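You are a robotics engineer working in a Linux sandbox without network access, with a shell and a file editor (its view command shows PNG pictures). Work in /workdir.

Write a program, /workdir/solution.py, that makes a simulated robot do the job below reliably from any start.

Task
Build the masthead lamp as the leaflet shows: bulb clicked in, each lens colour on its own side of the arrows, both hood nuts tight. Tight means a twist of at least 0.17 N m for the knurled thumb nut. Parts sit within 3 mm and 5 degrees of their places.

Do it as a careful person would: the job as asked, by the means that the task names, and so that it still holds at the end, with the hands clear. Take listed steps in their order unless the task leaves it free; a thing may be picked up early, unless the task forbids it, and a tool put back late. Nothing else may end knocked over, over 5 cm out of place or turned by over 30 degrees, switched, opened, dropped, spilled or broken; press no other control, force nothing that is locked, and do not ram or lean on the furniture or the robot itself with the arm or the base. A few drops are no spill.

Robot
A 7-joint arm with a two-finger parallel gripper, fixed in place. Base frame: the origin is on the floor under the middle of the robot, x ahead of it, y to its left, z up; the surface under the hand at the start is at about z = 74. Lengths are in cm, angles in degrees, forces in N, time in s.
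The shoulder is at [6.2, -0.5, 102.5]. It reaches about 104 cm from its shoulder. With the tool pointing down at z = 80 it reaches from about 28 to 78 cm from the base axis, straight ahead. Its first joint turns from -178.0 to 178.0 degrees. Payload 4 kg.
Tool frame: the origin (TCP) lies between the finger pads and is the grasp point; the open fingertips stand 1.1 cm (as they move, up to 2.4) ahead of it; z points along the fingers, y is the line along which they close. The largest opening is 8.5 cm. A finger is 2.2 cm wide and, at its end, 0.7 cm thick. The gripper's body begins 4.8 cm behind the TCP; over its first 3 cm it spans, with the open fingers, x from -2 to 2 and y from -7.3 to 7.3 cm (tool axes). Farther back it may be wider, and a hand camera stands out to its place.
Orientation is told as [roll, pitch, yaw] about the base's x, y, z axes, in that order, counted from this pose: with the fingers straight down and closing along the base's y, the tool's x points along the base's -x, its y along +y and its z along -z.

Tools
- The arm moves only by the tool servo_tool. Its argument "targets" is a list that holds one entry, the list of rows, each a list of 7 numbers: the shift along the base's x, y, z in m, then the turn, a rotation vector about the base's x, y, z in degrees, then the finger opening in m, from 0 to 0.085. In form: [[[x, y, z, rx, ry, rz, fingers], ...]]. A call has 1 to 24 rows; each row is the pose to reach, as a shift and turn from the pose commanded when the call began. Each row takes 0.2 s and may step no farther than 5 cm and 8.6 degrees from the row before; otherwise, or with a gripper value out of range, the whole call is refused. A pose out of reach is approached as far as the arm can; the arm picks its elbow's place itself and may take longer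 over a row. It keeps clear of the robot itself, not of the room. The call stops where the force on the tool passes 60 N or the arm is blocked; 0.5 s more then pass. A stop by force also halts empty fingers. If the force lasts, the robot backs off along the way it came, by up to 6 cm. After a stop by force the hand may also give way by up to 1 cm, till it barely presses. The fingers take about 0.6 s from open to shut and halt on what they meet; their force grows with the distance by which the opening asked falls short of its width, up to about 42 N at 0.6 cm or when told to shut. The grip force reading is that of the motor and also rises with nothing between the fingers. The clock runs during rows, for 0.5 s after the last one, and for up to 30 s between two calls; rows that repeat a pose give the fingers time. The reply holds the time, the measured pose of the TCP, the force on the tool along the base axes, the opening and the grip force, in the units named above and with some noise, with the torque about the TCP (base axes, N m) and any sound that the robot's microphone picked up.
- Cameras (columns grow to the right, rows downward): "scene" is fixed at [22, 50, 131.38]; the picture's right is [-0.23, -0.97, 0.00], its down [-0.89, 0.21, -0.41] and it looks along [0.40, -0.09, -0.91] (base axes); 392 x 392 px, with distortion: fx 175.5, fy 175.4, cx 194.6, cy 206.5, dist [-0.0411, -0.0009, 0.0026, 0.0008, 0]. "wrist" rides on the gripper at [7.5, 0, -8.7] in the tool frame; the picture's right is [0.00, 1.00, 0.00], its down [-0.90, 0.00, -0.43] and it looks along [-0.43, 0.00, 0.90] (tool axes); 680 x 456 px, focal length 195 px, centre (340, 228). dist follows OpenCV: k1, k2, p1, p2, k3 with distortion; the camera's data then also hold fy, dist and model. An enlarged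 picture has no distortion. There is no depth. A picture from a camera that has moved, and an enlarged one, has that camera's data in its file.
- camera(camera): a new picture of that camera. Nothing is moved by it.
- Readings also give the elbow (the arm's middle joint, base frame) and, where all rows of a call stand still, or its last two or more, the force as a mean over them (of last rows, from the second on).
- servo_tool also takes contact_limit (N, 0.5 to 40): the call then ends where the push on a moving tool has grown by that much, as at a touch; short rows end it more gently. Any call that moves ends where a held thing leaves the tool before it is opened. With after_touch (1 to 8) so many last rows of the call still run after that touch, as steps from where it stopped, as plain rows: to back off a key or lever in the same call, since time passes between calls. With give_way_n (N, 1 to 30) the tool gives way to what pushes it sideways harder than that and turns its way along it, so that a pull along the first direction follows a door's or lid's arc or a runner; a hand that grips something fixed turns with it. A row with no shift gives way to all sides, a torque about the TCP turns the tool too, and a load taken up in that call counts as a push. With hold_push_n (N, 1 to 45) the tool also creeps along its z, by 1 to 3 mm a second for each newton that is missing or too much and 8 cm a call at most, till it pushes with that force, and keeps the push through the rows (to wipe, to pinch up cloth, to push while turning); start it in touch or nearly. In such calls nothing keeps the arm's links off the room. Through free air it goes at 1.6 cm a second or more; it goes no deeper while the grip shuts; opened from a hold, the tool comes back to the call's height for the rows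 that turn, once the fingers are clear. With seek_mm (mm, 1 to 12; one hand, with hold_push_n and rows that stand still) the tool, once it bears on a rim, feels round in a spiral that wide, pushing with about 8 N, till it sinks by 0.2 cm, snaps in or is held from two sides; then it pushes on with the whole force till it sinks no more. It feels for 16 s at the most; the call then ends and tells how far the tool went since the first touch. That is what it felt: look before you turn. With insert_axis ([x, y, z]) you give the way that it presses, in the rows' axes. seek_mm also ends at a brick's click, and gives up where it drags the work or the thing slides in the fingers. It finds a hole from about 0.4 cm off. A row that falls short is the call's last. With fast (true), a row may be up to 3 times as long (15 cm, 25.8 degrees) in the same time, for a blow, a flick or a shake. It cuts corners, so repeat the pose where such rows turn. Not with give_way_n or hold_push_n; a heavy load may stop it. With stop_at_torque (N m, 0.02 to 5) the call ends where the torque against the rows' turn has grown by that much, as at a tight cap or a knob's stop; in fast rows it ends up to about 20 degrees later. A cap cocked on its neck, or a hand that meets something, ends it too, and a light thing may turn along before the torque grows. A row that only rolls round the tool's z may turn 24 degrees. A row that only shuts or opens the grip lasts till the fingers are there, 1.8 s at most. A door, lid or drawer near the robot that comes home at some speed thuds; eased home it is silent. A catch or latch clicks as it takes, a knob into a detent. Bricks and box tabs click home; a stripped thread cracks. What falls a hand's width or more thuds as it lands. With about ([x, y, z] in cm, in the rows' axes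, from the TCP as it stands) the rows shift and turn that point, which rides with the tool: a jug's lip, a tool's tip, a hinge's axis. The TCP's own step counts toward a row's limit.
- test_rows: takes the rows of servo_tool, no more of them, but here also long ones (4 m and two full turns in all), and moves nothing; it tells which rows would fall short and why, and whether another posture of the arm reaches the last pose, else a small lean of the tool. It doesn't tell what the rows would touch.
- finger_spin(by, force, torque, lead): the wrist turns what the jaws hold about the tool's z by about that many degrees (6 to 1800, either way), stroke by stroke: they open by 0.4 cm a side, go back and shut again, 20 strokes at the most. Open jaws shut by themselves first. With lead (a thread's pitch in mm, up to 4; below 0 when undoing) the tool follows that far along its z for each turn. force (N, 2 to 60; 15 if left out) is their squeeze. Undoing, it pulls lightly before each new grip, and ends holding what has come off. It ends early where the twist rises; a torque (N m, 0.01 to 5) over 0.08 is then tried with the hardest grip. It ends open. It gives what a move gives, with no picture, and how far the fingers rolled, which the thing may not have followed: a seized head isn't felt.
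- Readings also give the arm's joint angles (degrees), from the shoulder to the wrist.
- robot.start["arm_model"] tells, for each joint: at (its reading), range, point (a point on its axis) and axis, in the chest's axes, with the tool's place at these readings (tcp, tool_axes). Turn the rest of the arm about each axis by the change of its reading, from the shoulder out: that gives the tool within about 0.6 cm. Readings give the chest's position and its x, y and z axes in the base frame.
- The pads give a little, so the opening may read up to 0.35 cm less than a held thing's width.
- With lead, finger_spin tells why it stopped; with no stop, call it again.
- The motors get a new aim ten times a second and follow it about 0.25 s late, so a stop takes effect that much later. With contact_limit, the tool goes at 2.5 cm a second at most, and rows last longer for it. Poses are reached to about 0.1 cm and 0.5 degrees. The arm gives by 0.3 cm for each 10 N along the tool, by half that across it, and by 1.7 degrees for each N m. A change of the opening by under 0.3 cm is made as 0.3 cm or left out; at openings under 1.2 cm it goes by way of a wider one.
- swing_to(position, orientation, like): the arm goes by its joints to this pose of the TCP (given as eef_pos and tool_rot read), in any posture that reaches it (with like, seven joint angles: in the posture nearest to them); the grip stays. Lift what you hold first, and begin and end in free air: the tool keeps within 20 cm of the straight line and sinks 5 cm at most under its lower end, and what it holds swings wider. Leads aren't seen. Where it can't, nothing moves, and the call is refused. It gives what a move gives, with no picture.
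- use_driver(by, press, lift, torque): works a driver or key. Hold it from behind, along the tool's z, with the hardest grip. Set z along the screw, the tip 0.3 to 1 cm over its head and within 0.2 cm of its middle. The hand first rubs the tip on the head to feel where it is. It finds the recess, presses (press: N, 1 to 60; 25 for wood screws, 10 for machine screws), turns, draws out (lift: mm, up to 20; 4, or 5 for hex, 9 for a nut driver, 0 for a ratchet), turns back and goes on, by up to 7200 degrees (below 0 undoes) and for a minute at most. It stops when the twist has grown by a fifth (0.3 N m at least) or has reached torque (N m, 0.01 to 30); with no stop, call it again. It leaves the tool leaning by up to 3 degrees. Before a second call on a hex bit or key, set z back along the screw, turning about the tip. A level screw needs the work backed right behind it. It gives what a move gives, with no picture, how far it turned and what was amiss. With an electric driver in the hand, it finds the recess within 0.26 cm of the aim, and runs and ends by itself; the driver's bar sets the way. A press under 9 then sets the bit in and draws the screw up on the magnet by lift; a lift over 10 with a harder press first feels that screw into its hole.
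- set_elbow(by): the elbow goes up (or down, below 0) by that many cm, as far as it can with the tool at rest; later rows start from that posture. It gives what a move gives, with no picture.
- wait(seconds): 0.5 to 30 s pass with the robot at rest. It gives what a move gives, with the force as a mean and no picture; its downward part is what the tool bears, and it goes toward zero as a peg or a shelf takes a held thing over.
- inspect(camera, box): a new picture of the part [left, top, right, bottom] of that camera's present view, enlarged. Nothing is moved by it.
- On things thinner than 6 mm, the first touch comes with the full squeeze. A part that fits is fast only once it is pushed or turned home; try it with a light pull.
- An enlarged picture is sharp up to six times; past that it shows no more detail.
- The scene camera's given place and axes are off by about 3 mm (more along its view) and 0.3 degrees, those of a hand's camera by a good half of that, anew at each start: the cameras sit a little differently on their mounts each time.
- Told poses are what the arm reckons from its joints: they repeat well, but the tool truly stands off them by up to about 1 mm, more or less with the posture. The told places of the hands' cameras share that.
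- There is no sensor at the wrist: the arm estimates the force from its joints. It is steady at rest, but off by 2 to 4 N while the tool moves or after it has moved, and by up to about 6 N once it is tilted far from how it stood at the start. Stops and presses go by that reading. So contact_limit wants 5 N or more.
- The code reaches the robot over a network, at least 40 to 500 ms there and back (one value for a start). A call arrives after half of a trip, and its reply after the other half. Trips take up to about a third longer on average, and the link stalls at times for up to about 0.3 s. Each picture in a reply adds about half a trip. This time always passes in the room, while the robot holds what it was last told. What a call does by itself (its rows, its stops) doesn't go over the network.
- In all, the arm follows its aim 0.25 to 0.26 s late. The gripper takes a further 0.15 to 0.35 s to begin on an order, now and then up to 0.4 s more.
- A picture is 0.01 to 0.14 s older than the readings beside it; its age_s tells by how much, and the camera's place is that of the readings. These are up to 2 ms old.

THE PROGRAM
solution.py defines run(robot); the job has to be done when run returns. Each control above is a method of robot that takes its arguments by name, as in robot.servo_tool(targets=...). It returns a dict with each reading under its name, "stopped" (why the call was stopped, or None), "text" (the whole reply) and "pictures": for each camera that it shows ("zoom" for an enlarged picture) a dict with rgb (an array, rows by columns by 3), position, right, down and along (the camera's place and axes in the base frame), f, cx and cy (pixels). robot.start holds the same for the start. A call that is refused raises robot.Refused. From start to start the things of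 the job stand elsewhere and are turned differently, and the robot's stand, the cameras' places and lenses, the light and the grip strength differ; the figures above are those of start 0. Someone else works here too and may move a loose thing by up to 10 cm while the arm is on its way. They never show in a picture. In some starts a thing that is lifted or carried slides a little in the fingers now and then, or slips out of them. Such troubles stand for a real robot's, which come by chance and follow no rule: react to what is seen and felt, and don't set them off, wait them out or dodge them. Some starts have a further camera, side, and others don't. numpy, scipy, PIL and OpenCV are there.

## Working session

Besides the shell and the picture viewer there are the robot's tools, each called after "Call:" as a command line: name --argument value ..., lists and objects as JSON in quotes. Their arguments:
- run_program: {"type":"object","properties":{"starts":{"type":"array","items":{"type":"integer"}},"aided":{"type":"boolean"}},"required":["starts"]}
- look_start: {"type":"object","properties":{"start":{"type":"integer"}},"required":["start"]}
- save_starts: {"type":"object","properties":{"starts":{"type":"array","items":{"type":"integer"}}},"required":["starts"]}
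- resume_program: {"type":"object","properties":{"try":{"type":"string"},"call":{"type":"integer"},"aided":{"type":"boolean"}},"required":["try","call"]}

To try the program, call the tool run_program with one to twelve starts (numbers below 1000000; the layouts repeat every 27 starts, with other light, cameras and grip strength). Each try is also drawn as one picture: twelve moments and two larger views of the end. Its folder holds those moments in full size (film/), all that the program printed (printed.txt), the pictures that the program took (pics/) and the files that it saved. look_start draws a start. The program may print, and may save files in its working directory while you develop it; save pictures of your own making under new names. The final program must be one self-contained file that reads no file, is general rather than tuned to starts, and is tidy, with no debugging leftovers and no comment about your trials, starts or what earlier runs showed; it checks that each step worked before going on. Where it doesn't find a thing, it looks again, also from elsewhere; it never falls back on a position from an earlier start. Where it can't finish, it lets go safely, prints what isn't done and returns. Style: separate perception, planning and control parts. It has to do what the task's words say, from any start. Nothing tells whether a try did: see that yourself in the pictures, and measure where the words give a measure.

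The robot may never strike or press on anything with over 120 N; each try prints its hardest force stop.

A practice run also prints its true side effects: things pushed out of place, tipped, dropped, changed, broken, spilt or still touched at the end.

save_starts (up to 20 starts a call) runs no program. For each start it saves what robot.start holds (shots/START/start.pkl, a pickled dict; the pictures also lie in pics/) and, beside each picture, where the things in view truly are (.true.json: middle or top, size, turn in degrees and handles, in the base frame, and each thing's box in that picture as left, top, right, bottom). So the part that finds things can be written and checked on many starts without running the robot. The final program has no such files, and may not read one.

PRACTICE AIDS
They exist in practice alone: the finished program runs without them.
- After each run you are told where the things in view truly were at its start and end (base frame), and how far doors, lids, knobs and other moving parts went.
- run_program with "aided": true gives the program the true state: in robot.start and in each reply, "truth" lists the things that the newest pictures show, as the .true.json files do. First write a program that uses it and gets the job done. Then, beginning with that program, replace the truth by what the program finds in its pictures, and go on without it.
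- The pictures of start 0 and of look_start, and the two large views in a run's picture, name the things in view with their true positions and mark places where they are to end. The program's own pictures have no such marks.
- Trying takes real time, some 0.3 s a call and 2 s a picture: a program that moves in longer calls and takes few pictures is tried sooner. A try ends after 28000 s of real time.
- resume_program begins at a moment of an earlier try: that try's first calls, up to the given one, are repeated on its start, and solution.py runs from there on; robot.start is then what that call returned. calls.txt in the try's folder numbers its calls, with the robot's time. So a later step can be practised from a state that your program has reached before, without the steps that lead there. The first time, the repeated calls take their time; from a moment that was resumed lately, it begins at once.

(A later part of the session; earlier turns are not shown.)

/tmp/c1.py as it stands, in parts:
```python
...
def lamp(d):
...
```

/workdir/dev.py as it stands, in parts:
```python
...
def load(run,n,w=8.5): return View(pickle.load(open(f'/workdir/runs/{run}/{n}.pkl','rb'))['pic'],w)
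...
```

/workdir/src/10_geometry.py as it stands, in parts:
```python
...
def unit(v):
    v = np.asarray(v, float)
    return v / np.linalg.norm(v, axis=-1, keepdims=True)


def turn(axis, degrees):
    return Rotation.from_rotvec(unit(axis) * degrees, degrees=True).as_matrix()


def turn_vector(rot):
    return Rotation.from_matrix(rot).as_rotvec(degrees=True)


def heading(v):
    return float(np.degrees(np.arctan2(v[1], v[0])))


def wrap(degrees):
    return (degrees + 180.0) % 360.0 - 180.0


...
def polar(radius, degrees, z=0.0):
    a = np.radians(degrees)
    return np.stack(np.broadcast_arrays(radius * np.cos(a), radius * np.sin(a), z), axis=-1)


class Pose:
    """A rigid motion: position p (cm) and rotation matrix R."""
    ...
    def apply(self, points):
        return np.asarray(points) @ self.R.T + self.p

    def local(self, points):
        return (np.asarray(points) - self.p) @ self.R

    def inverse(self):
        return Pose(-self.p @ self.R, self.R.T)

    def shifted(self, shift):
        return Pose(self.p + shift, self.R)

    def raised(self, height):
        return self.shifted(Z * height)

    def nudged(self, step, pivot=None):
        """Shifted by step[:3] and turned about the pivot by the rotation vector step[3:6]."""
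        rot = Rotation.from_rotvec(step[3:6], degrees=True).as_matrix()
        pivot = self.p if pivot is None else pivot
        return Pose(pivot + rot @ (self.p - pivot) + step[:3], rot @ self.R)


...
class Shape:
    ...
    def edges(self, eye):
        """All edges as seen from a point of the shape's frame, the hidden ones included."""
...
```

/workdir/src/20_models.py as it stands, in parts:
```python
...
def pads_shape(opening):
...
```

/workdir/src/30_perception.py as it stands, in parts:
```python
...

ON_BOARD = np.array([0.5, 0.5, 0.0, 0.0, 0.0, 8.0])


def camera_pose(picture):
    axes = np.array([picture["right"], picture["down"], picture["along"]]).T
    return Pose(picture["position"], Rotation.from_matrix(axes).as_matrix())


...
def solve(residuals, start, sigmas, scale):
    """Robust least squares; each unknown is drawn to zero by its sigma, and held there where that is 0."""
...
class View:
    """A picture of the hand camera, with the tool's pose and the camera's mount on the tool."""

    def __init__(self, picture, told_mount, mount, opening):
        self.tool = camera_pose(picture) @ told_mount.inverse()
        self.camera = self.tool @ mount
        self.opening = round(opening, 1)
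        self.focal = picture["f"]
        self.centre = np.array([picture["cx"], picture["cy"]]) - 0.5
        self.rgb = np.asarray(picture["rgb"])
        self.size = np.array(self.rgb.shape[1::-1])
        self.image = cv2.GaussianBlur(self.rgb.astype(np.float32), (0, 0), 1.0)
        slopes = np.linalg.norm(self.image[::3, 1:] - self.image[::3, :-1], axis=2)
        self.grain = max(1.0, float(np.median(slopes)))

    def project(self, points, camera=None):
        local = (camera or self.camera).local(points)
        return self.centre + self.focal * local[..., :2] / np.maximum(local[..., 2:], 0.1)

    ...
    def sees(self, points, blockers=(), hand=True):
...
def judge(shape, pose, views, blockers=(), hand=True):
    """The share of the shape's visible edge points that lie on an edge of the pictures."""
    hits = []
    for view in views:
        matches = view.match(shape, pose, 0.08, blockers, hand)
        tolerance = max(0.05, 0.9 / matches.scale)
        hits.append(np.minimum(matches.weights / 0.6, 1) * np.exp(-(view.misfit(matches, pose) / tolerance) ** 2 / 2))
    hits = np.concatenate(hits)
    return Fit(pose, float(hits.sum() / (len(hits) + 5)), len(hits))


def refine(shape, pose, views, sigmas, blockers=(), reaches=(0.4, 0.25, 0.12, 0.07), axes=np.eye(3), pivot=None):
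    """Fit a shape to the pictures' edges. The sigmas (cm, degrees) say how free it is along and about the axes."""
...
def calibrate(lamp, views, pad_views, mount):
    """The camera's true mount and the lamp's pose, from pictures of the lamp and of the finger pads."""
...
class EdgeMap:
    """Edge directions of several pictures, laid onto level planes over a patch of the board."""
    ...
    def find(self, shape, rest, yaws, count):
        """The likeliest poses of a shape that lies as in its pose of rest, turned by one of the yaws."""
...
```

View /workdir/v/a.jpg

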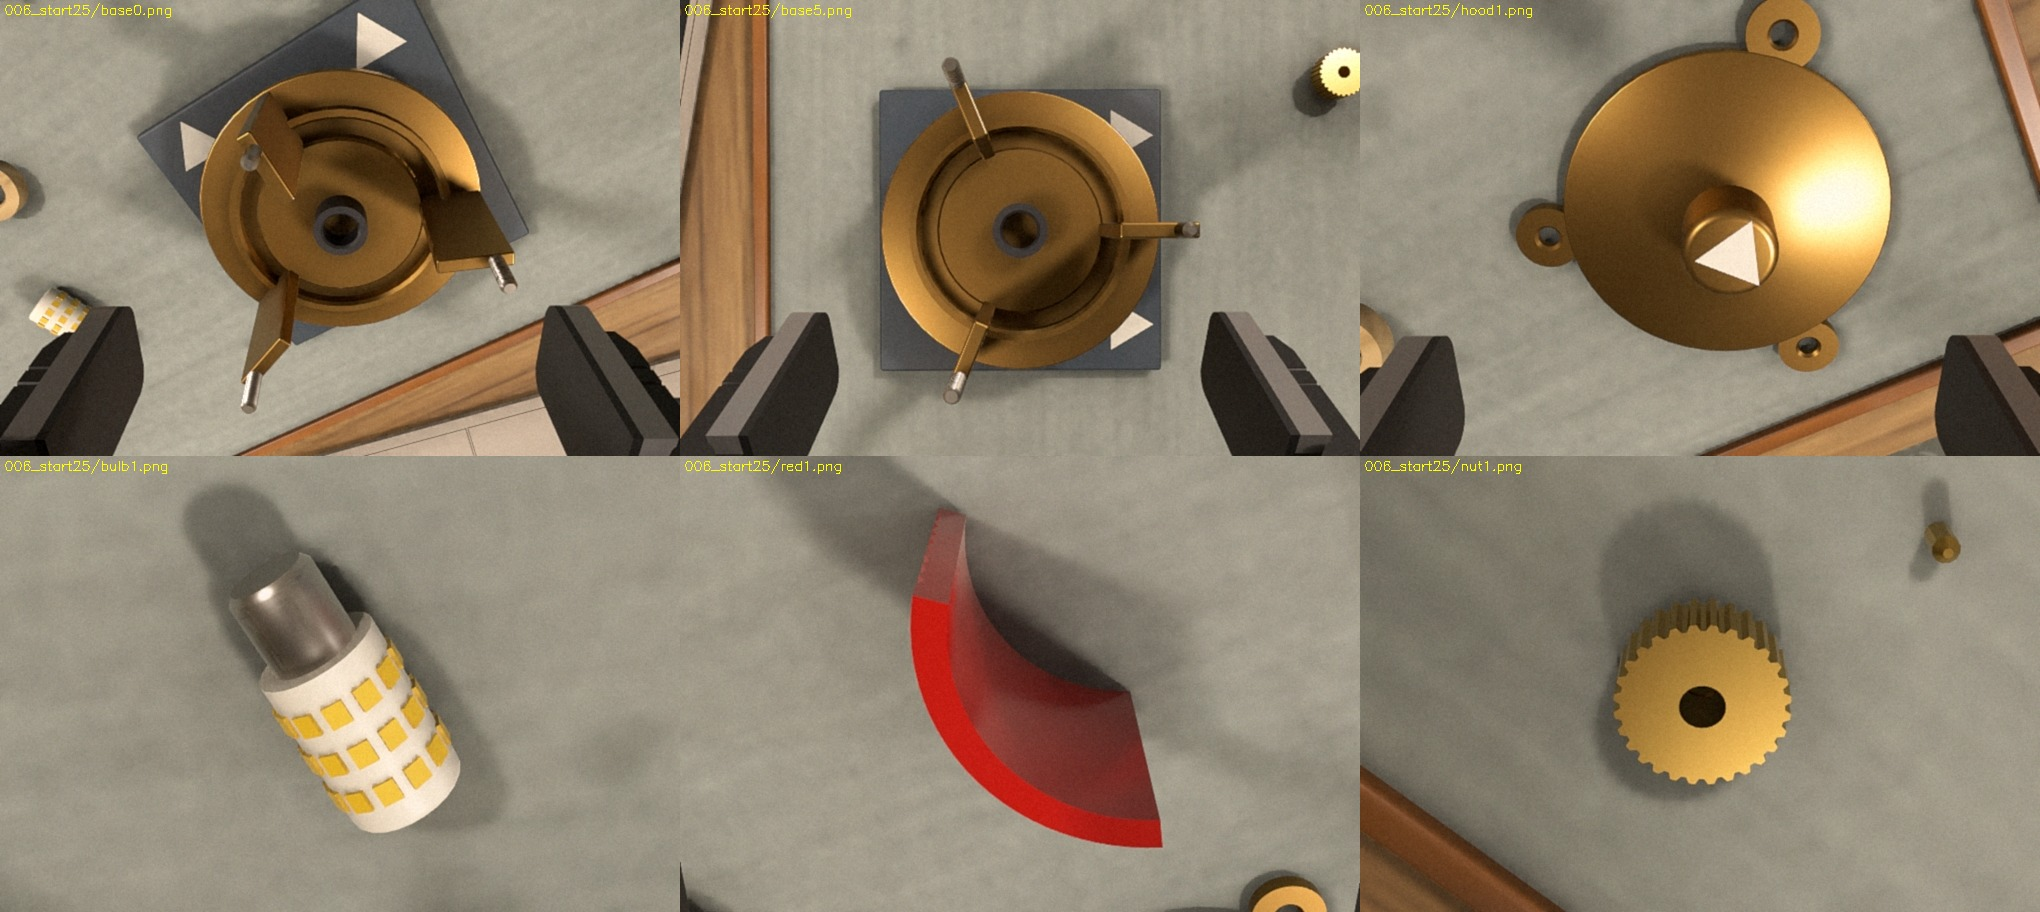

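View /workdir/v/b.jpg

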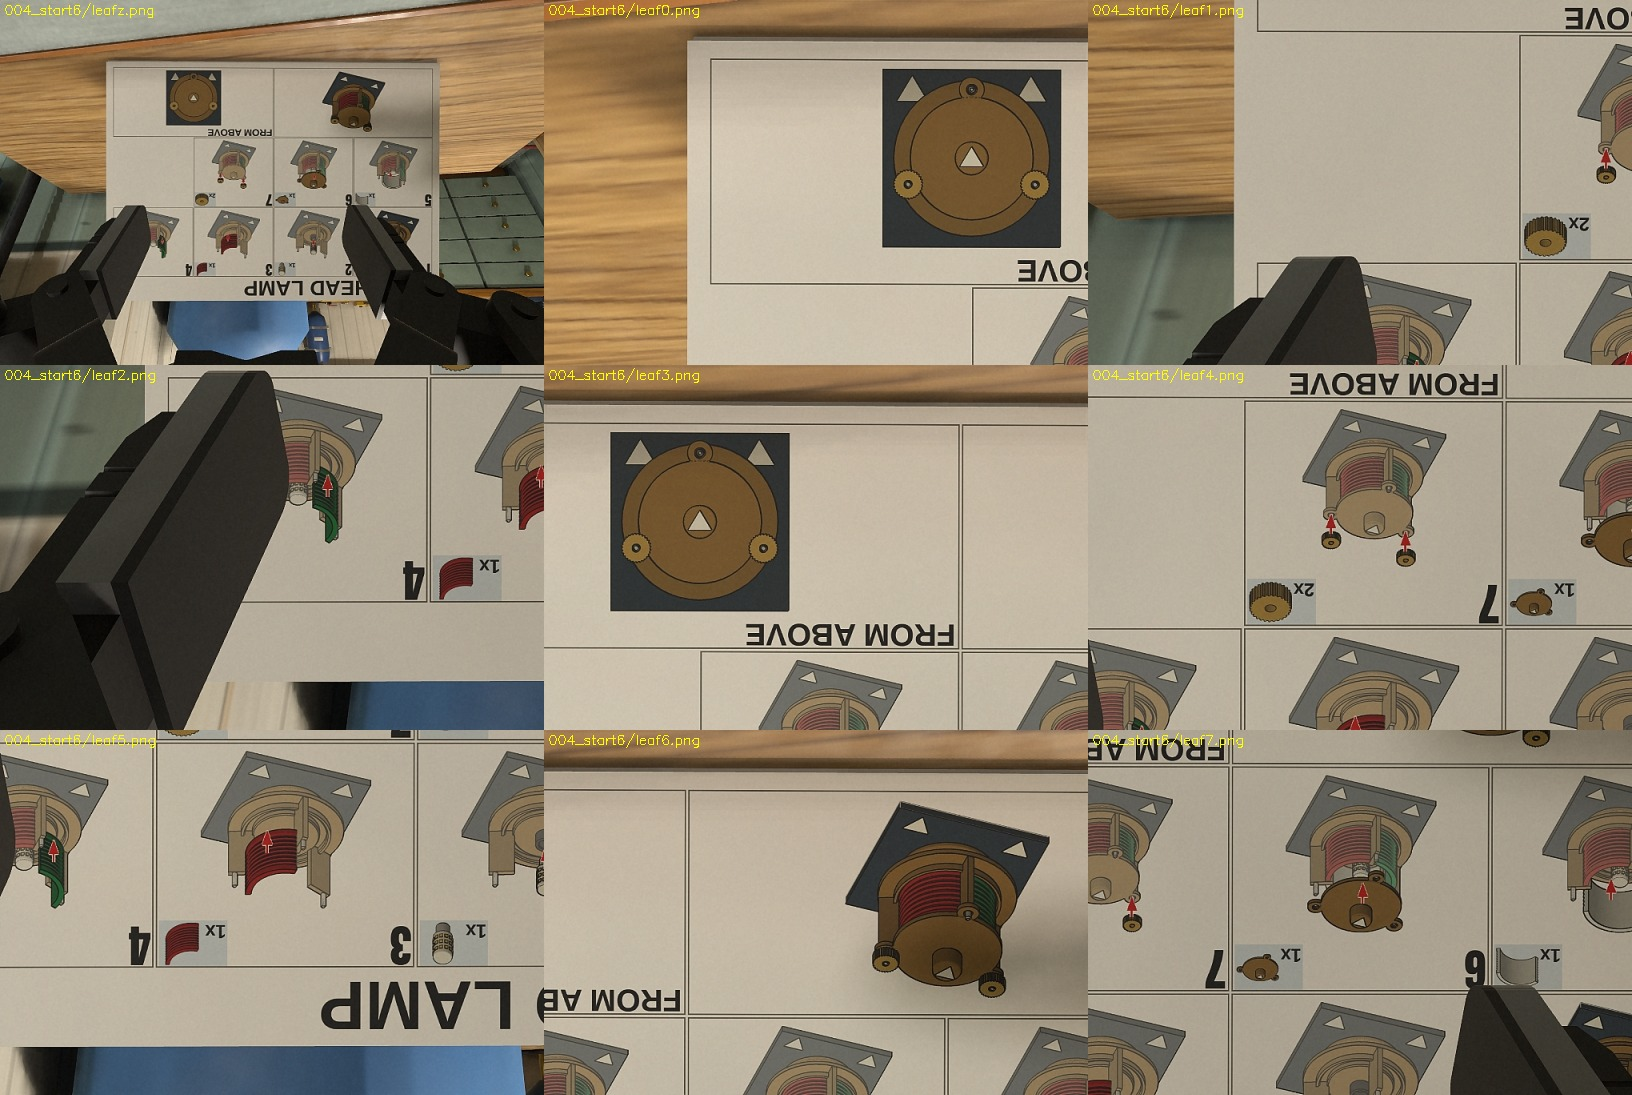

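```bash
cd /workdir; cut -c1-200 runs/007_start25/printed.txt | head -90; cat runs/007_start25/calls.txt | cut -c1-160 | tail -20
```

```text
[ 0.5317 -0.5552 -0.6396]
0.0 [50. 20. 98.] [49.98, 20.01, 97.98] [0.1, 0.0, -159.9] [-0.7, -1.0, -0.1]
0.02 [50.02 20.02 98.02] [49.98, 20.01, 97.97] [0.1, 0.0, -159.9] [-0.7, -0.9, -0.1]
0.02 [50.04 20.04 98.04] [49.98, 20.01, 97.98] [0.1, 0.0, -159.9] [-0.7, -1.0, -0.1]
0.05 [50.09 20.09 98.09] [50.05, 20.09, 98.08] [0.1, 0.0, -159.9] [-0.5, -0.1, -0.2]
0.05 [50.14 20.14 98.14] [50.14, 20.16, 98.17] [0.1, 0.1, -159.9] [-0.2, 0.1, -0.2]
-0.05 [50.09 20.09 98.09] [50.08, 20.06, 98.15] [0.1, 0.0, -159.9] [-0.1, 0.5, -0.7]
-0.05 [50.04 20.04 98.04] [49.99, 20.01, 97.99] [0.1, 0.0, -159.9] [-0.1, -0.5, 1.1]
0.1 [50.14 20.14 98.14] [50.18, 20.16, 98.11] [0.1, 0.1, -159.9] [-0.5, -0.7, -0.9]
-0.1 [50.04 20.04 98.04] [50.03, 20.04, 97.99] [0.1, 0.0, -159.9] [-0.1, -0.8, -0.9]
0.0 [50.04 20.04 98.04] [50.05, 20.05, 98.01] [0.1, 0.1, -159.9] [0.0, -0.9, -1.0]
0.2 [-2.600e-01 -1.200e-01 -1.598e+02] [50.06, 20.06, 98.01] [-0.4, -0.1, -159.9] [0.2, -1.4, -0.3]
0.2 [  -0.51   -0.24 -159.6 ] [50.04, 20.08, 98.08] [-0.4, -0.2, -159.4] [-0.4, -1.3, 0.0]
-0.4 [  -0.    0. -160.] [50.01, 20.06, 98.03] [0.1, 0.0, -159.9] [-0.8, 0.3, 0.3]
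0.5 [  -0.64   -0.29 -159.49] [50.08, 20.05, 98.08] [-0.7, -0.2, -159.4] [-0.8, -1.0, 0.4]
-0.5 [-0.0000e+00  1.0000e-02 -1.5999e+02] [50.04, 20.05, 98.05] [-0.2, -0.1, -159.9] [-0.6, -0.7, 0.3]
[50.05, 20.06, 98.05] [-0.2, 0.0, -159.9] [-0.5, -0.7, 0.3] [0.1, -0.1, -0.07]
[50.05, 20.06, 98.06] [-0.2, 0.0, -159.9] [-0.6, -0.7, 0.3] [0.11, -0.1, -0.07]
[50.05, 20.06, 98.06] [-0.2, 0.0, -159.9] [-0.5, -0.7, 0.4] [0.11, -0.1, -0.07]
t: 78.2
eef_pos: [49.97, 25.0, 90.0]
tool_rot: [-0.2, -0.1, -159.9]
ft_force: [-0.1, -0.4, -0.7]
mean force: [-0.16, -0.28, -0.64]
wrist_torque: [0.03, -0.06, 0.05]
grip_width: 0.0
grip_force: 31.8
joint angles: [28.8, 34.4, -0.8, 86.8, 0.3, 58.9, -9.5]
elbow: [27.09, 11.0, 137.22]
joints allow a turn about the tool's z of: [210.0, -230.0]
chest position: [-0.0, 0.0, 102.49]
chest axes: [[1.0, 0.0, 0.0], [0.0, 1.0, 0.0], [0.0, 0.0, 1.0]]
t: 79.6
eef_pos: [49.97, 24.96, 79.44]
tool_rot: [-0.1, -0.2, -159.9]
ft_force: [-0.7, 0.1, -0.3]
wrist_torque: [0.02, -0.15, 0.16]
grip_width: 0.0
grip_force: 32.1
joint angles: [28.9, 43.4, -0.8, 92.8, 0.5, 44.0, -9.7]
elbow: [31.6, 13.49, 133.09]
joints allow a turn about the tool's z of: [210.0, -230.0]
chest position: [-0.0, 0.0, 102.49]
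chest axes: [[1.0, 0.0, 0.0], [0.0, 1.0, 0.0], [0.0, 0.0, 1.0]]
STOP t: 82.7
eef_pos: [50.02, 25.0, 77.57]
tool_rot: [-0.1, -0.1, -159.9]
ft_force: [-1.0, -1.0, 0.0]
wrist_torque: [0.1, -0.15, 0.13]
grip_width: 0.0
grip_force: 32.1
joint angles: [28.9, 45.3, -0.8, 93.3, 0.6, 41.5, -9.7]
elbow: [32.39, 14.0, 132.11]
joints allow a turn about the tool's z of: [210.0, -230.0]
chest position: [-0.0, 0.0, 102.49]
chest axes: [[1.0, 0.0, 0.0], [0.0, 1.0, 0.0], [0.0, 0.0, 1.0]]
stopped in row 13: the force on the tool changed by as much as was asked; the commanded pose now lies on the row's line, as far along as the tool got
t: 82.7
eef_pos: [50.02, 25.0, 77.57]
tool_rot: [-0.1, -0.1, -159.9]
ft_force: [-1.0, -1.0, 0.0]
wrist_torque: [0.1, -0.15, 0.13]
grip_width: 0.0
grip_force: 32.1
joint angles: [28.9, 45.3, -0.8, 93.3, 0.6, 41.5, -9.7]
elbow: [32.39, 14.0, 132.11]
joints allow a turn about the tool's z of: [210.0, -230.0]
chest position: [-0.0, 0.0, 102.49]
chest axes: [[1.0, 0.0, 0.0], [0.0, 1.0, 0.0], [0.0, 0.0, 1.0]]
stopped in row 13: the force on the tool changed by as much as was asked; the commanded pose now lies on the row's line, as far along as the tool got
[50.03, 25.0, 77.57] [-0.2, -0.1, -159.9] [-0.7, -0.8, -0.5] [0.1, -0.16, 0.13]
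[50.03, 25.0, 77.57] [-0.2, -0.1, -159.9] [-0.7, -0.7, -0.6] [0.09, -0.17, 0.14]
[50.02 25.   77.67] [50.0, 25.0, 77.67] [-0.2, -0.1, -159.9] [-0.6, -0.1, -0.5] [0.01, -0.17, 0.09]
[50.02 25.   77.77] [50.01, 25.0, 77.76] [-0.2, -0.1, -159.9] [-0.5, -0.1, -1.2] [0.05, -0.16, 0.09]
[50.02 25.   77.87] [50.01, 24.99, 77.88] [-0.2, -0.1, -159.9] [-0.9, -0.2, -0.6] [0.07, -0.22, 0.06]
[50.02 25.   77.97] [50.03, 25.0, 77.98] [-0.2, -0.1, -159.9] [-1.0, -0.5, -0.9] [0.13, -0.23, 0.06]
[50.02 25.   78.07] [50.0, 25.02, 78.09] [-0.2, -0.1, -159.9] [-1.5, -0.4, -1.0] [0.13, -0.29, 0.03]
36 67.3 s servo_tool
37 68.1 s servo_tool
38 68.9 s servo_tool
39 69.7 s servo_tool
40 70.4 s servo_tool
41 72.0 s wait
42 73.6 s wait
43 75.1 s wait
44 76.3 s servo_tool
45 78.2 s servo_tool
46 79.6 s servo_tool
47 82.7 s servo_tool
48 84.2 s wait
49 85.8 s wait
50 86.6 s servo_tool
51 87.3 s servo_tool
52 88.1 s servo_tool
53 88.9 s servo_tool
54 89.8 s servo_tool
55 91.0 s servo_tool
```

```bash
cd /workdir; cat > tt.py <<'EOF'
import json,glob,numpy as np
for s in range(27):
    T={}
    for f in glob.glob(f'shots/{s}/pics/*.true.json'):
        for t in json.load(open(f))['things']:
            T[(t['name'],tuple(t['centre']))]=t
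    b=[t for t in T.values() if 'base' in t['name']][0]
    f=np.radians(b['yaw']-90); R=np.array([[np.cos(f),-np.sin(f)],[np.sin(f),np.cos(f)]])
    o=np.array(b['centre'][:2])
    out=[]
    for t in sorted(T.values(),key=lambda t:t['name']):
        if 'base' in t['name'] or 'board' in t['name']: continue
        l=(np.array(t['centre'][:2])-o)@R
        out.append(f"{t['name'].split()[-1 if 'lens' not in t['name'] else 0][:3]}({l[0]:.0f},{l[1]:.0f},{(t['yaw']-b['yaw']+90+180)%360-180:.0f})")
    print(s,o,b['yaw'],' '.join(out))
EOF
python3 tt.py
```

```text
0 [48.4 41.4] -45.0 gre(5,-36,47) nut(19,-5,-79) nut(16,-28,-130) hoo(7,31,80) bul(15,14,169) red(-9,38,-84) whi(17,-17,18)
1 [34.3 48.5] -45.0 gre(5,-21,-143) nut(5,-12,90) nut(17,-16,137) hoo(7,29,-7) bul(14,14,-156) red(2,16,66) whi(12,-31,128)Traceback (most recent call last):
  File "/workdir/tt.py", line 7, in <module>
    b=[t for t in T.values() if 'base' in t['name']][0]
      ~~~~~~~~~~~~~~~~~~~~~~~~~~~~~~~~~~~~~~~~~~~~~~^^^
IndexError: list index out of range
```

```bash
cd /workdir; cat > core.py <<'EOF'
import pickle, sys, glob, json, time, os
for f in sorted(glob.glob('/workdir/src/*.py')): exec(compile(open(f).read(),f,'exec'))
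np.set_printoptions(precision=2,suppress=True,linewidth=170)
NOMINAL=Pose([7.5,0,-8.7],Rotation.from_matrix(np.array([[0,1,0],[-0.9027,0,-0.4302],[-0.4302,0,0.9027]]).T).as_matrix())
def truth(s):
    T={}
    for f in glob.glob(f'/workdir/shots/{s}/pics/*.true.json'):
        for t in json.load(open(f))['things']: T[(t['name'],tuple(t['centre']))]=t
    return list(T.values())
def lamp_of(T):
    b=[t for t in T if 'base' in t['name']]
    return Pose([*b[0]['centre'][:2],b[0]['foot_top_z'][0]],turn(Z,b[0]['yaw']-90)) if b else None
def overlay(v,items,S=1,hand=True):
    im=cv2.resize(np.ascontiguousarray(v.rgb[:,:,::-1]),None,fx=S,fy=S,interpolation=cv2.INTER_CUBIC)
    cols=[(255,0,255),(0,255,255),(255,255,0),(0,255,0),(0,128,255),(255,128,0),(255,255,255),(0,0,255)]
    for k,(shape,pose) in enumerate(items):
        E=shape.edges(pose.local(v.camera.p)); P=pose.apply(E[:,:3]); P=P[v.sees(P,[(shape,pose)],hand)]
        for u in v.project(P): cv2.circle(im,tuple((((u+.5)*S-.5)*16).astype(int)),12,cols[k%8],-1,cv2.LINE_AA,4)
    return im
def grid(ims,cols,name='/workdir/v/a.jpg'):
    ims=list(ims); ims=ims+[ims[0]*0]*(-len(ims)%cols)
    cv2.imwrite(name,np.vstack([np.hstack(ims[i:i+cols]) for i in range(0,len(ims),cols)]),[1,92])
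EOF
cat > t1.py <<'EOF'
from core import *
for s in range(27):
    d=pickle.load(open(f'shots/{s}/start.pkl','rb')); L=lamp_of(truth(s))
    if L is None: print(s,'no truth'); continue
    v=View(d['pictures']['wrist'],NOMINAL,NOMINAL,8.5)
    vis=v.sees(L.apply(LAMP.corners)).mean()
    if vis<0.5: print(s,'not visible'); continue
    t=time.time()
    m=EdgeMap([v],Pose([0,0,75.2]),[20,-65],[80,65],0.5)
    P=m.find(LAMP,Pose(),np.arange(0,360,7.5),5); t1=time.time()-t
    F=[refine(LAMP,p,[v],[1,1,0.5,0,0,8],reaches=(0.8,0.5,0.3,0.15)) for p in P]
    print(s,round(vis,2),round(t1,1),round(time.time()-t-t1,1),[(round(f.support,2),f.count,round(np.linalg.norm(f.pose.p-L.p),1),round(wrap(heading(f.pose.R[:,0])-heading(L.R[:,0])))) for f in F])
EOF
python3 t1.py 2>&1 | sed 's/np.float64//g'
```

```text
0 1.0 0.5 0.1 [(0.82, 396, (0.2), 0), (0.59, 384, (0.2), 90), (0.57, 367, (0.1), 180), (0.56, 377, (0.2), -90), (0.56, 366, (0.3), -135)]
1 1.0 0.5 0.1 [(0.76, 385, (0.3), 0), (0.57, 329, (0.3), -90), (0.57, 361, (0.4), 89), (0.54, 343, (0.4), 179), (0.54, 339, (0.5), 131)]
2 no truth
3 no truth
4 0.9 0.5 0.1 [(0.7, 358, (0.2), 0), (0.51, 324, (0.4), 89), (0.49, 323, (0.1), -179), (0.47, 340, (0.5), -91), (0.4, 345, (0.3), 45)]
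5 0.96 0.5 0.1 [(0.74, 371, (0.3), 1), (0.54, 361, (0.4), 90), (0.48, 357, (0.3), 180), (0.48, 375, (0.2), -90), (0.43, 378, (0.2), -43)]
6 1.0 0.5 0.1 [(0.85, 383, (0.2), 0), (0.62, 372, (0.3), -90), (0.61, 372, (0.2), -180), (0.63, 384, (0.3), 90), (0.63, 355, (0.1), -142)]
7 no truth
8 1.0 0.5 0.1 [(0.74, 384, (0.1), 0), (0.5, 360, (0.1), 90), (0.47, 362, (0.2), -180), (0.44, 385, (0.2), -85), (0.37, 352, (0.2), 45)]
9 1.0 0.5 0.1 [(0.71, 381, (0.2), 1), (0.49, 358, (0.4), 90), (0.46, 364, (0.3), 180), (0.47, 380, (0.3), -88), (0.38, 383, (0.4), -46)]
10 1.0 0.5 0.1 [(0.8, 373, (0.4), 0), (0.5, 353, (0.6), -90), (0.5, 388, (0.6), 90), (0.52, 371, (0.5), -180), (0.51, 352, (0.8), -141)]
11 1.0 0.5 0.1 [(0.75, 390, (0.1), 0), (0.55, 369, (0.1), 90), (0.54, 373, (0.1), -90), (0.55, 362, (0.2), -179), (0.51, 374, (0.2), 135)]
12 1.0 0.5 0.1 [(0.54, 370, (0.1), -90), (0.82, 380, (0.2), 0), (0.55, 385, (0.1), 90), (0.55, 367, (0.1), 180), (0.54, 351, (0.2), -142)]
13 1.0 0.5 0.1 [(0.82, 390, (0.1), 0), (0.51, 380, (0.2), 90), (0.54, 362, (0.3), -90), (0.54, 358, (0.2), 179), (0.45, 357, (0.4), -53)]
14 0.89 0.5 0.1 [(0.71, 350, (0.3), 0), (0.5, 341, (0.2), -91), (0.5, 298, (0.2), 179), (0.56, 331, (0.2), 89), (0.42, 333, (0.6), 129)]
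15 no truth
16 1.0 0.5 0.1 [(0.75, 391, (0.3), 0), (0.53, 381, (0.3), -90), (0.61, 361, (0.3), 180), (0.54, 380, (0.3), 90), (0.51, 393, (0.3), 46)]
17 1.0 0.5 0.1 [(0.75, 383, (0.1), 0), (0.55, 345, (0.3), -89), (0.52, 361, (0.1), 90), (0.54, 333, (0.2), 180), (0.5, 365, (0.2), 135)]
18 1.0 0.5 0.1 [(0.8, 388, (0.1), 0), (0.54, 378, (0.2), -90), (0.52, 357, (0.2), -174), (0.54, 355, (0.1), 90), (0.48, 355, (0.2), 53)]
19 0.82 0.5 0.1 [(0.69, 321, (0.3), 0), (0.49, 293, (0.3), -90), (0.49, 279, (0.4), 179), (0.57, 307, (0.3), 112), (0.42, 317, (0.2), 70)]
20 no truth
21 1.0 0.5 0.1 [(0.78, 383, (0.1), 0), (0.51, 365, (0.1), -90), (0.48, 364, (0.1), -180), (0.46, 382, (0.1), 90), (0.53, 354, (0.2), 134)]
22 0.9 0.5 0.1 [(0.75, 357, (0.2), 0), (0.52, 351, (0.2), -90), (0.53, 335, (0.1), 89), (0.54, 333, (0.2), -180), (0.4, 379, (0.2), -52)]
23 1.0 0.5 0.2 [(0.7, 386, (0.4), 0), (0.42, 366, (0.2), -90), (0.48, 369, (0.4), 90), (0.42, 350, (0.3), 180), (0.37, 357, (0.2), -53)]
24 0.95 0.5 0.2 [(0.77, 370, (0.6), 0), (0.58, 361, (0.4), 89), (0.5, 359, (0.6), -90), (0.53, 337, (0.5), 180), (0.43, 381, (0.3), -50)]
25 0.95 0.6 0.1 [(0.79, 383, (0.1), 0), (0.59, 386, (0.2), 90), (0.57, 365, (0.1), -180), (0.55, 379, (0.1), -90), (0.52, 369, (0.3), -53)]
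26 no truth
```

```bash
cd /workdir; cat > t2.py <<'EOF'
from core import *
for s in range(27):
    d=pickle.load(open(f'shots/{s}/start.pkl','rb'))
    T=Pose(d['eef_pos'],Rotation.from_euler('xyz',d['tool_rot'],degrees=True).as_matrix()@TOOL_DOWN)
    M=T.inverse()@camera_pose(d['pictures']['wrist'])
    L=lamp_of(truth(s))
    print(s,T.p,d['tool_rot'],d['joint angles'],M.p,turn_vector(M.R@NOMINAL.R.T),d['pictures']['wrist']['f'],None if L is None else (L.p,round(heading(L.R[:,0]))), d['chest position'])
EOF
python3 t2.py
```

```text
0 [ 48.04  25.38 105.24] [0.0, 0.0, 0.0] [16.8, 27.3, -24.0, 72.0, 10.8, 82.9, 140.3] [ 7.48 -0.03 -8.72] [-0.04  0.    0.03] 195.1 (array([48.4, 41.4, 75.2]), -135) [-0.01, -0.01, 102.49]
1 [ 25.08  34.47 107.15] [0.0, 0.0, 0.1] [60.7, 11.6, -0.2, 88.7, 0.1, 79.7, 119.1] [ 7.52  0.01 -8.69] [-0.07 -0.08  0.12] 195.1 (array([34.3, 48.5, 75.2]), -135) [-0.01, -0.0, 102.49]
2 [  3.61  37.44 107.41] [-0.1, 0.0, 0.0] [93.4, 9.1, 0.0, 91.4, 0.0, 79.6, 86.5] [ 7.54 -0.04 -8.67] [-0.1  -0.04 -0.07] 195.1 None [-0.01, -0.0, 102.49]
3 [ 10.06  36.26 110.06] [0.0, 0.0, 0.1] [81.8, 7.2, -1.8, 88.7, 0.2, 84.1, 96.4] [ 7.54  0.   -8.71] [-0.06  0.03  0.09] 195.1 None [0.0, 0.0, 102.5]
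4 [ 18.01  42.35 101.64] [0.0, 0.0, 0.1] [73.4, 19.5, -0.9, 88.1, 0.3, 72.3, 105.8] [ 7.52  0.03 -8.75] [ 0.02  0.01 -0.  ] 195.1 (array([41.3, 48.5, 75.2]), -135) [-0.01, 0.0, 102.49]
5 [ 14.09  43.69 106.51] [-0.1, -0.1, 0.1] [82.1, 18.5, 3.9, 80.5, -1.1, 81.1, 101.9] [ 7.5  -0.03 -8.74] [ 0.   -0.04 -0.01] 195.1 (array([41.3, 41.4, 75.2]), -135) [-0.0, 0.01, 102.47]
6 [ 46.83 -13.97 102.65] [-0.1, -0.1, 0.0] [14.8, 21.7, 48.5, 89.8, -16.6, 75.9, -144.2] [ 7.52 -0.02 -8.7 ] [-0.09 -0.05 -0.11] 195.1 (array([48.5, -5. , 75.2]), -180) [-0.0, 0.01, 102.49]
7 [  3.09  45.85 103.73] [0.0, -0.1, 0.0] [92.6, 21.4, -1.3, 81.5, 0.6, 77.2, 86.1] [ 7.49  0.01 -8.69] [-0.02  0.01 -0.05] 195.1 None [-0.01, -0.01, 102.49]
8 [ 19.55  41.64 105.09] [0.0, 0.0, 0.1] [71.0, 18.1, -1.1, 83.8, 0.4, 78.1, 107.9] [ 7.47  0.01 -8.73] [ 0.06 -0.13  0.11] 195.1 (array([37.8, 37.8, 75.2]), -135) [0.0, 0.01, 102.48]
9 [ 18.8   32.56 110.09] [0.0, 0.0, 0.1] [68.3, 5.1, 0.0, 91.0, 0.0, 83.9, 111.7] [ 7.49  0.01 -8.73] [0.1  0.05 0.03] 195.1 (array([48.4, 34.3, 75.2]), -135) [0.0, -0.0, 102.48]
10 [ 42.88 -33.34 105.54] [0.0, 0.0, 0.0] [-32.5, 26.2, 16.3, 71.2, -7.2, 83.5, -131.9] [ 7.52  0.03 -8.72] [0.04 0.03 0.  ] 195.1 (array([48.5, -5. , 75.2]), -180) [0.01, 0.0, 102.48]
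11 [ 37.21  26.97 110.72] [0.1, 0.0, 0.0] [40.9, 13.5, 0.5, 79.6, -0.2, 86.8, 139.6] [ 7.52 -0.02 -8.72] [0.01 0.04 0.03] 195.1 (array([44.9, 37.8, 75.2]), -135) [0.0, -0.01, 102.49]
12 [ 47.49  24.77 102.76] [0.0, 0.0, 0.0] [16.9, 26.6, -22.2, 77.5, 10.0, 77.8, 140.9] [ 7.53  0.   -8.7 ] [-0.04 -0.06 -0.08] 195.1 (array([41.4, 41.4, 75.2]), -135) [-0.0, -0.01, 102.49]
13 [ 45.95   2.48 107.32] [0.0, -0.1, 0.0] [-45.3, 40.4, -93.3, 85.9, 40.6, 95.2, 135.4] [ 7.48 -0.04 -8.69] [-0.09  0.03 -0.06] 195.1 (array([44.9, 30.8, 75.2]), -135) [0.01, 0.01, 102.49]
14 [ 36.87  27.5  103.16] [0.0, 0.0, 0.0] [34.0, 15.9, -9.9, 90.8, 2.8, 73.5, 135.7] [ 7.5  -0.02 -8.73] [ 0.03 -0.02 -0.03] 195.1 (array([44.9, 44.9, 75.2]), -135) [-0.02, 0.01, 102.48]
15 [  2.46  37.56 109.96] [0.0, 0.0, 0.0] [94.2, 8.8, -1.2, 86.9, 0.2, 84.2, 84.7] [ 7.53 -0.01 -8.73] [-0.09 -0.05  0.01] 195.1 None [-0.01, -0.01, 102.49]
16 [ 45.95  -0.61 106.75] [-0.1, 0.1, -0.2] [127.2, -46.2, 77.0, 89.8, 45.4, 99.6, 133.7] [ 7.51  0.03 -8.74] [-0.06 -0.14 -0.11] 195.1 (array([48.5,  0. , 75.2]), -180) [-0.01, 0.01, 102.48]
17 [ 28.89  33.11 107.59] [0.0, 0.1, 0.0] [53.5, 12.7, -2.1, 86.4, 0.4, 80.9, 124.4] [ 7.52 -0.02 -8.72] [-0.09 -0.05 -0.12] 195.1 (array([37.8, 44.9, 75.2]), -135) [0.02, 0.01, 102.48]
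18 [  5.98  37.15 109.4 ] [0.0, 0.0, 0.0] [89.2, 8.1, -0.7, 88.8, 0.1, 83.0, 90.1] [ 7.56 -0.02 -8.7 ] [ 0.01  0.09 -0.02] 195.1 (array([30.7, 44.9, 75.2]), -135) [-0.01, 0.01, 102.47]
19 [ 17.63  42.42 103.75] [0.0, 0.0, 0.0] [74.5, 18.8, 0.0, 85.3, 0.0, 76.0, 105.6] [ 7.48 -0.01 -8.72] [ 0.09  0.08 -0.03] 195.1 (array([37.8, 52. , 75.2]), -135) [-0.0, 0.01, 102.48]
20 [ 45.99  -1.73 106.33] [0.0, -0.1, 0.0] [124.3, -43.3, 80.6, 90.5, 43.0, 96.0, 138.4] [ 7.49  0.01 -8.71] [-0.01 -0.06  0.06] 195.1 None [-0.01, -0.01, 102.48]
21 [ 45.85  29.11 102.66] [-0.1, 0.1, 0.0] [26.6, 27.4, -15.5, 75.3, 7.2, 78.4, 138.1] [ 7.53 -0.01 -8.73] [-0.   -0.1  -0.04] 195.1 (array([37.8, 52. , 75.2]), -135) [0.01, -0.01, 102.48]
22 [ 45.76  29.33 102.31] [0.0, -0.1, 0.0] [28.0, 27.2, -13.4, 75.9, 6.3, 77.5, 138.6] [ 7.48  0.01 -8.75] [-0.02  0.03 -0.04] 195.1 (array([52. , 44.9, 75.2]), -135) [-0.01, -0.0, 102.49]
23 [ 46.61   8.73 101.4 ] [0.0, 0.1, 0.0] [-26.1, 26.0, -56.3, 91.6, 22.2, 74.5, 146.4] [ 7.51 -0.01 -8.72] [ 0.1  -0.01  0.05] 195.1 (array([48.4, 34.3, 75.2]), -135) [0.0, -0.01, 102.47]
24 [ 34.7   30.21 101.61] [0.1, 0.0, 0.1] [45.7, 16.5, -0.7, 92.6, 0.2, 70.9, 133.6] [ 7.53  0.01 -8.72] [ 0.01 -0.08  0.02] 195.1 (array([37.8, 44.9, 75.2]), -135) [0.0, 0.02, 102.48]
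25 [ 43.64   1.12 107.66] [0.0, 0.0, 0.0] [122.9, -35.4, 83.1, 92.4, 35.2, 92.0, 140.1] [ 7.5   0.   -8.74] [ 0.03 -0.02  0.05] 195.1 (array([53.5, 10. , 75.2]), -180) [-0.0, 0.0, 102.49]
26 [ -0.75  37.6  110.73] [0.0, 0.0, 0.1] [95.7, 9.6, -5.2, 84.7, 0.9, 85.8, 79.2] [ 7.5  -0.02 -8.73] [ 0.02  0.06 -0.03] 195.1 None [0.01, 0.0, 102.48]
```

```bash
cd /workdir; cat > src/40_planning.py <<'EOF'
# ----------------------------------------------------------------------------
# Planning
# ----------------------------------------------------------------------------

JOINTS_LOW = np.array([-168, -100, -1, 16, -110, 14, -164])
JOINTS_HIGH = np.array([168, 110, 1, 142, 110, 112, 164])
JOINT_STEPS = np.array([3.0, 3.0, 3.0, 4.0, 5.0, 5.0, 7.0])


def tool_axes(yaw, tilt=0.0):
    """Fingers down with the camera towards the heading yaw; a tilt swings the fingertips that way too."""
    return turn(Z, yaw + 180) @ turn(Y, tilt) @ TOOL_DOWN


class Kinematics:
    """The arm's model, kept to postures with the elbow up."""

    def __init__(self, start):
        model = start["arm_model"]
        chest = Pose(start["chest position"], Rotation.from_matrix(np.transpose(start["chest axes"])).as_matrix())
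        self.angles = np.array(model["at"], float)
        self.points, self.axes = chest.apply(model["point"]), unit(model["axis"]) @ chest.R.T
        self.tool = chest @ Pose(model["tcp"], Rotation.from_matrix(np.transpose(model["tool_axes"])).as_matrix())

    def chain(self, angles):
        """The tool's pose, and a point and the axis of each joint."""
        turns = Rotation.from_rotvec(self.axes * (angles - self.angles)[:, None], degrees=True).as_matrix()
        link, points, axes = Pose(), [], []
        for point, axis, rot in zip(self.points, self.axes, turns):
            points.append(link.apply(point))
            axes.append(link.R @ axis)
            link = link @ Pose(point - rot @ point, rot)
        return link @ self.tool, np.array(points), np.array(axes)

    def outward(self, point):
        """The heading of a point from the arm's first axis."""
        return heading(point - self.points[0])

    def posture(self, pose):
        """Joint angles for a pose of the tool, and whether they reach it well within their ranges."""
        outward = self.outward(pose.p)
        angles = np.array([-outward, 30, 0, 80, 0, 70, wrap(heading(pose.R[:, 0]) - outward)], float)
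        angles[0] = outward if self.axes[0, 2] > 0 else -outward
        free = [0, 1, 3, 4, 5, 6]
        for _ in range(30):
            tool, points, axes = self.chain(angles)
            error = np.r_[pose.p - tool.p, 30 * np.radians(turn_vector(pose.R @ tool.R.T))]
            if np.abs(error).max() < 0.02:
                angles[6] = wrap(angles[6])
                return angles, bool(np.all((angles > JOINTS_LOW) & (angles < JOINTS_HIGH)))
            slopes = np.vstack([np.cross(axes, tool.p - points).T, 30 * axes.T])[:, free]
            step = np.degrees(np.linalg.solve(slopes.T @ slopes + 0.5 * np.eye(6), slopes.T @ error))
            angles[free] += step * min(1.0, 25 / np.abs(step).max())
        return angles, False

    def reaches(self, pose):
        return self.posture(pose)[1]

    def within_reach(self, pose):
        """The pose, shifted along its bearing from the arm as little as the arm's reach calls for."""
        bearing = polar(1.0, self.outward(pose.p))
        trials = (pose.shifted(bearing * shift) for shift in sorted(range(-24, 13, 2), key=abs))
        return next((trial for trial in trials if self.reaches(trial)), pose)

    def between(self, start, goal):
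        """Poses from start to goal along which all joints turn evenly."""
        first, last = self.posture(start)[0], self.posture(goal)[0]
        count = int(np.abs((last - first) / JOINT_STEPS).max()) + 1
        return [self.chain(first + (last - first) * i / count)[0] for i in range(1, count)] + [goal]
EOF
cat > src/50_control.py <<'EOF'
# ----------------------------------------------------------------------------
# Control
# ----------------------------------------------------------------------------

WIDE_OPEN = 8.5


class Mishap(Exception):
    """A step did not work out."""


def straight(start, goal, step=4.0):
    """Poses along a straight line, each within one row's step of the one before."""
    shift, spin = goal.p - start.p, turn_vector(goal.R @ start.R.T)
    count = int(max(np.linalg.norm(shift) / step, np.linalg.norm(spin) / 8.0)) + 1
    return [start.nudged(np.r_[shift, spin] * i / count) for i in range(1, count + 1)]


class Arm:
    """Moves the tool and the fingers, and keeps track of what was last commanded."""

    def __init__(self, robot):
        self.robot = robot
        self.model = Kinematics(robot.start)
        self.reading = robot.start
        self.aim = self.pose
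        self.opening = WIDE_OPEN

    @property
    def pose(self):
        rot = Rotation.from_euler("xyz", self.reading["tool_rot"], degrees=True).as_matrix()
        return Pose(self.reading["eef_pos"], rot @ TOOL_DOWN)

    @property
    def width(self):
        return self.reading["grip_width"]

    def near(self, goal, distance=0.5, angle=2.0):
        pose = self.pose
        return np.linalg.norm(goal.p - pose.p) < distance and np.linalg.norm(turn_vector(goal.R @ pose.R.T)) < angle

    def follow(self, poses, **options):
        """Runs through the poses row by row; False if the robot stopped short."""
        while poses:
            rows = []
            for pose in poses[:24]:
                spin = turn_vector(pose.R @ self.aim.R.T)
                if rows and (np.linalg.norm(spin) > 150 or np.linalg.norm(spin - rows[-1][3:6]) > 8.5):
                    break
                rows.append(np.r_[(pose.p - self.aim.p) / 100, spin, self.opening / 100])
            self.reading = self.robot.servo_tool(targets=[np.array(rows).tolist()], **options)
            self.aim, poses = poses[len(rows) - 1], poses[len(rows):]
            if self.reading["stopped"] or not self.near(self.aim, 2.0, 6.0):
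                self.aim = self.pose
                return False
        return True

    def move(self, *goals, step=4.0, **options):
        """Goes through the goals along straight lines."""
        poses = [pose for a, b in zip((self.aim, *goals), goals) for pose in straight(a, b, step)]
        return self.follow(poses, **options)

    def set_fingers(self, opening):
        self.opening = opening
        self.follow([self.aim] * 2)

    def swing(self, goal):
        """Goes by the joints to the goal, into the posture with the elbow up."""
        orientation = Rotation.from_matrix(goal.R @ TOOL_DOWN).as_euler("xyz", degrees=True)
        try:
            self.robot.swing_to(position=goal.p.tolist(), orientation=orientation.tolist(),
                                like=self.model.posture(goal)[0].tolist())
        except self.robot.Refused:
            return False
        self.rest()
        self.aim = goal if self.near(goal) else self.pose
        return self.near(goal)

    def rest(self, seconds=0.5):
        self.reading = self.robot.wait(seconds=seconds)


class Camera:
    """Takes the hand camera's pictures."""

    def __init__(self, arm):
        self.arm = arm
        self.mount = TOLD_MOUNT
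        self.whole = self.view(arm.robot.start["pictures"]["wrist"])

    def view(self, picture):
        return View(picture, self.mount, max(self.arm.width, 0.0))

    def wide(self):
        return self.view(self.arm.robot.camera(camera="wrist")["pictures"]["wrist"])

    def zoom(self, points):
        """An enlarged picture that holds the points."""
        size = self.whole.size
        pixels = np.clip(self.whole.project(points, self.arm.pose @ self.mount), 0, size)
        low, high = pixels.min(axis=0), pixels.max(axis=0)
        half = size / 2 * np.clip(((high - low) / size).max(), 1 / 6, 1)
        middle = np.clip((low + high) / 2, half, size - half)
        window = np.r_[middle - half, middle + half].round().astype(int).tolist()
        return self.view(self.arm.robot.inspect(camera="wrist", box=window)["pictures"]["zoom"])
EOF
python3 - <<'EOF'
import re
p='/workdir/src/30_perception.py'; s=open(p).read()
s=s.replace('''ON_BOARD = np.array([0.5, 0.5, 0.0, 0.0, 0.0, 8.0])
''','''TOLD_MOUNT = Pose([7.5, 0.0, -8.7], turn(Y, -25.48) @ turn(Z, 90))
ON_BOARD = np.array([0.5, 0.5, 0.0, 0.0, 0.0, 8.0])
''')
s=s.replace('''    def __init__(self, picture, told_mount, mount, opening):
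        self.tool = camera_pose(picture) @ told_mount.inverse()''','''    def __init__(self, picture, mount, opening):
        self.tool = camera_pose(picture) @ TOLD_MOUNT.inverse()''')
open(p,'w').write(s)
p='/workdir/src/40_planning.py'; s=open(p).read()
s=s.replace('''        angles = np.array([-outward, 30, 0, 80, 0, 70, wrap(heading(pose.R[:, 0]) - outward)], float)
        angles[0] = outward if self.axes[0, 2] > 0 else -outward
''','''        angles = np.array([outward, 30, 0, 80, 0, 70, wrap(heading(pose.R[:, 0]) - outward)], float)
''')
open(p,'w').write(s)
EOF
cat > t2.py <<'EOF'
from core import *
print(turn_vector(TOLD_MOUNT.R@NOMINAL.R.T))
d=pickle.load(open(f'shots/16/start.pkl','rb')); k=Kinematics(d)
print(tool_axes(0,20))
for yaw in (0,30,90,150,-150):
  for tilt in (0,30,-30):
    t=time.time(); print(yaw,tilt,k.posture(Pose([50,20,90],tool_axes(yaw,tilt))),round(time.time()-t,4))
EOF
python3 t2.py
```

```text
[ 0.  0. -0.]
[[ 0.94 -0.    0.34]
 [-0.   -1.   -0.  ]
 [ 0.34  0.   -0.94]]
0 0 (array([ 24.26,  31.7 ,   0.  ,  91.75,  -0.01,  56.54, -24.26]), True) 0.0011
0 30 (array([ 34.81,  21.64,   0.  , 120.36,  53.69,  20.73, -82.89]), True) 0.0024
0 -30 (array([ 18.45,  52.56,   0.  ,  58.43,  -9.19,  97.63, -17.34]), True) 0.001
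30 0 (array([24.26, 31.71,  0.  , 91.75, -0.01, 56.54,  5.74]), True) 0.0007
30 30 (array([ 21.6 ,  19.82,   0.  , 123.66, -31.71,   7.98,  38.74]), False) 0.0013
30 -30 (array([ 25.66,  54.09,   0.  ,  55.13,   2.21, 100.7 ,   4.18]), True) 0.0009
90 0 (array([24.27, 31.71,  0.  , 91.75, -0.01, 56.55, 65.74]), True) 0.0006
90 30 (array([  5.69,  30.88,   0.  , 103.04, -40.17,  50.49, 111.68]), True) 0.0011
90 -30 (array([38.73, 44.25,  0.  , 75.92, 23.29, 80.51, 43.14]), True) 0.0009
150 0 (array([ 24.27,  31.71,   0.  ,  91.75,  -0.01,  56.54, 125.74]), True) 0.0007
150 30 (array([ 11.92,  46.97,   0.  ,  70.27, -19.56,  86.24, 143.47]), True) 0.0009
150 -30 (array([ 42.  ,  27.94,   0.  , 108.63,  44.53,  42.67,  74.69]), True) 0.0011
-150 0 (array([  24.27,   31.7 ,    0.  ,   91.76,   -0.01,   56.54, -174.26]), False) 0.0006
-150 30 (array([  25.66,   54.08,    0.  ,   55.14,    2.21,  100.7 , -175.83]), False) 0.0009
-150 -30 (array([  21.61,   19.82,    0.  ,  123.66,  -31.7 ,    7.97, -141.28]), False) 0.0013
```

```bash
cd /workdir; mkdir -p exp; cat > build.py <<'EOF'
import sys,glob
# usage: build.py [extra files]
parts=[open(f).read().rstrip('\n')+'\n' for f in sorted(glob.glob('/workdir/src/*.py'))+sys.argv[1:]]
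open('/workdir/solution.py','w').write('\n\n'.join(parts))
compile(open('/workdir/solution.py').read(),'solution.py','exec')
EOF
cat > exp/survey.py <<'EOF'
import pickle, time
def run(robot):
    np.set_printoptions(precision=2,suppress=True,linewidth=170)
    arm=Arm(robot); cam=Camera(arm); k=arm.model
    out=k.outward(arm.pose.p)
    home=Pose(k.points[0]*[1,1,0]+polar(38,out,112),arm.pose.R)
    print(arm.move(arm.aim.raised(max(0,110-arm.aim.p[2])),home),arm.reading['joint angles'])
    T={}
    def note(r):
        for t in r.get('truth',[]): T[(t['name'],tuple(t['centre']))]=t
    for f in ('camera','inspect'):
        def wrapf(g):
            def h(**kw):
                r=g(**kw); note(r); return r
            return h
        setattr(robot,f,wrapf(getattr(robot,f)))
    ok=arm.swing(Pose(home.p,tool_axes(out,15))); print('swing',ok,arm.reading['joint angles'],arm.reading['t'])
    if not ok: return
    v=cam.wide(); first=v
    fr=Pose(k.points[0]*[1,1,0]+[0,0,75.2],turn(Z,out))
    m=EdgeMap([v],fr,[10,-50],[80,50],0.5)
    F=[refine(LAMP,p,[v],[1,1,0.5,0,0,8],reaches=(0.8,0.5,0.3,0.15)) for p in m.find(LAMP,Pose(),np.arange(0,360,7.5),6)]
    f=max(F,key=lambda f:f.support*min(f.count,300)); lamp=f.pose; print('lamp',f.support,f.count,lamp.p,heading(lamp.R[:,0]))
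    def travel(goal):
        ok=arm.move(*k.between(arm.aim,goal)); q=arm.reading['joint angles']
        if abs(q[2])>8:
            arm.reading=robot.set_elbow(by=10); print('  elbow',q,arm.reading['joint angles'],arm.pose.p-goal.p)
        if not ok or not arm.near(goal): print('  short',ok,arm.pose.p-goal.p)
    out=k.outward(lamp.p); views=[]
    for d in (-135,-45,45,135):
        travel(k.within_reach(Pose(lamp.p+Z*20,tool_axes(out+d))))
        views.append(cam.zoom(lamp.apply(LAMP.corners)))
    pads=[]
    travel(k.within_reach(Pose(lamp.apply([10,0,22]),tool_axes(out))))
    for w in (2.5,6.0):
        arm.set_fingers(w); pads.append(cam.zoom(arm.pose.apply(pads_shape(w).corners*1.1)))
    t=time.time(); mount,f=calibrate(lamp,views,pads,cam.mount); cam.mount=mount; lamp=f.pose
    print('calib',mount.p-TOLD_MOUNT.p,turn_vector(mount.R@TOLD_MOUNT.R.T),f.support,lamp.p,heading(lamp.R[:,0]),[judge(pads_shape(v.opening),v.tool,[v],hand=False).support for v in pads],time.time()-t)
    arm.set_fingers(8.5); sv=[]
    for y in (-22,0,22):
        travel(k.within_reach(Pose(lamp.apply([8,y,31]),tool_axes(heading(-lamp.R[:,0])))))
        sv.append(cam.zoom(lamp.apply(box([-15,max(y*1.3-26,-42),0],[21,min(y*1.3+26,42),6]))))
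    print(arm.reading['t'])
    def pk(v): return dict(tool=(v.tool.p,v.tool.R),cam=(v.camera.p,v.camera.R),f=v.focal,c=v.centre,rgb=v.rgb,w=v.opening)
    pickle.dump(dict(first=pk(first),views=[pk(v) for v in views],pads=[pk(v) for v in pads],survey=[pk(v) for v in sv],lamp=(lamp.p,lamp.R),truth=list(T.values())),open('survey.pkl','wb'))
EOF
python3 build.py exp/survey.py
```

```text
(no output)
```

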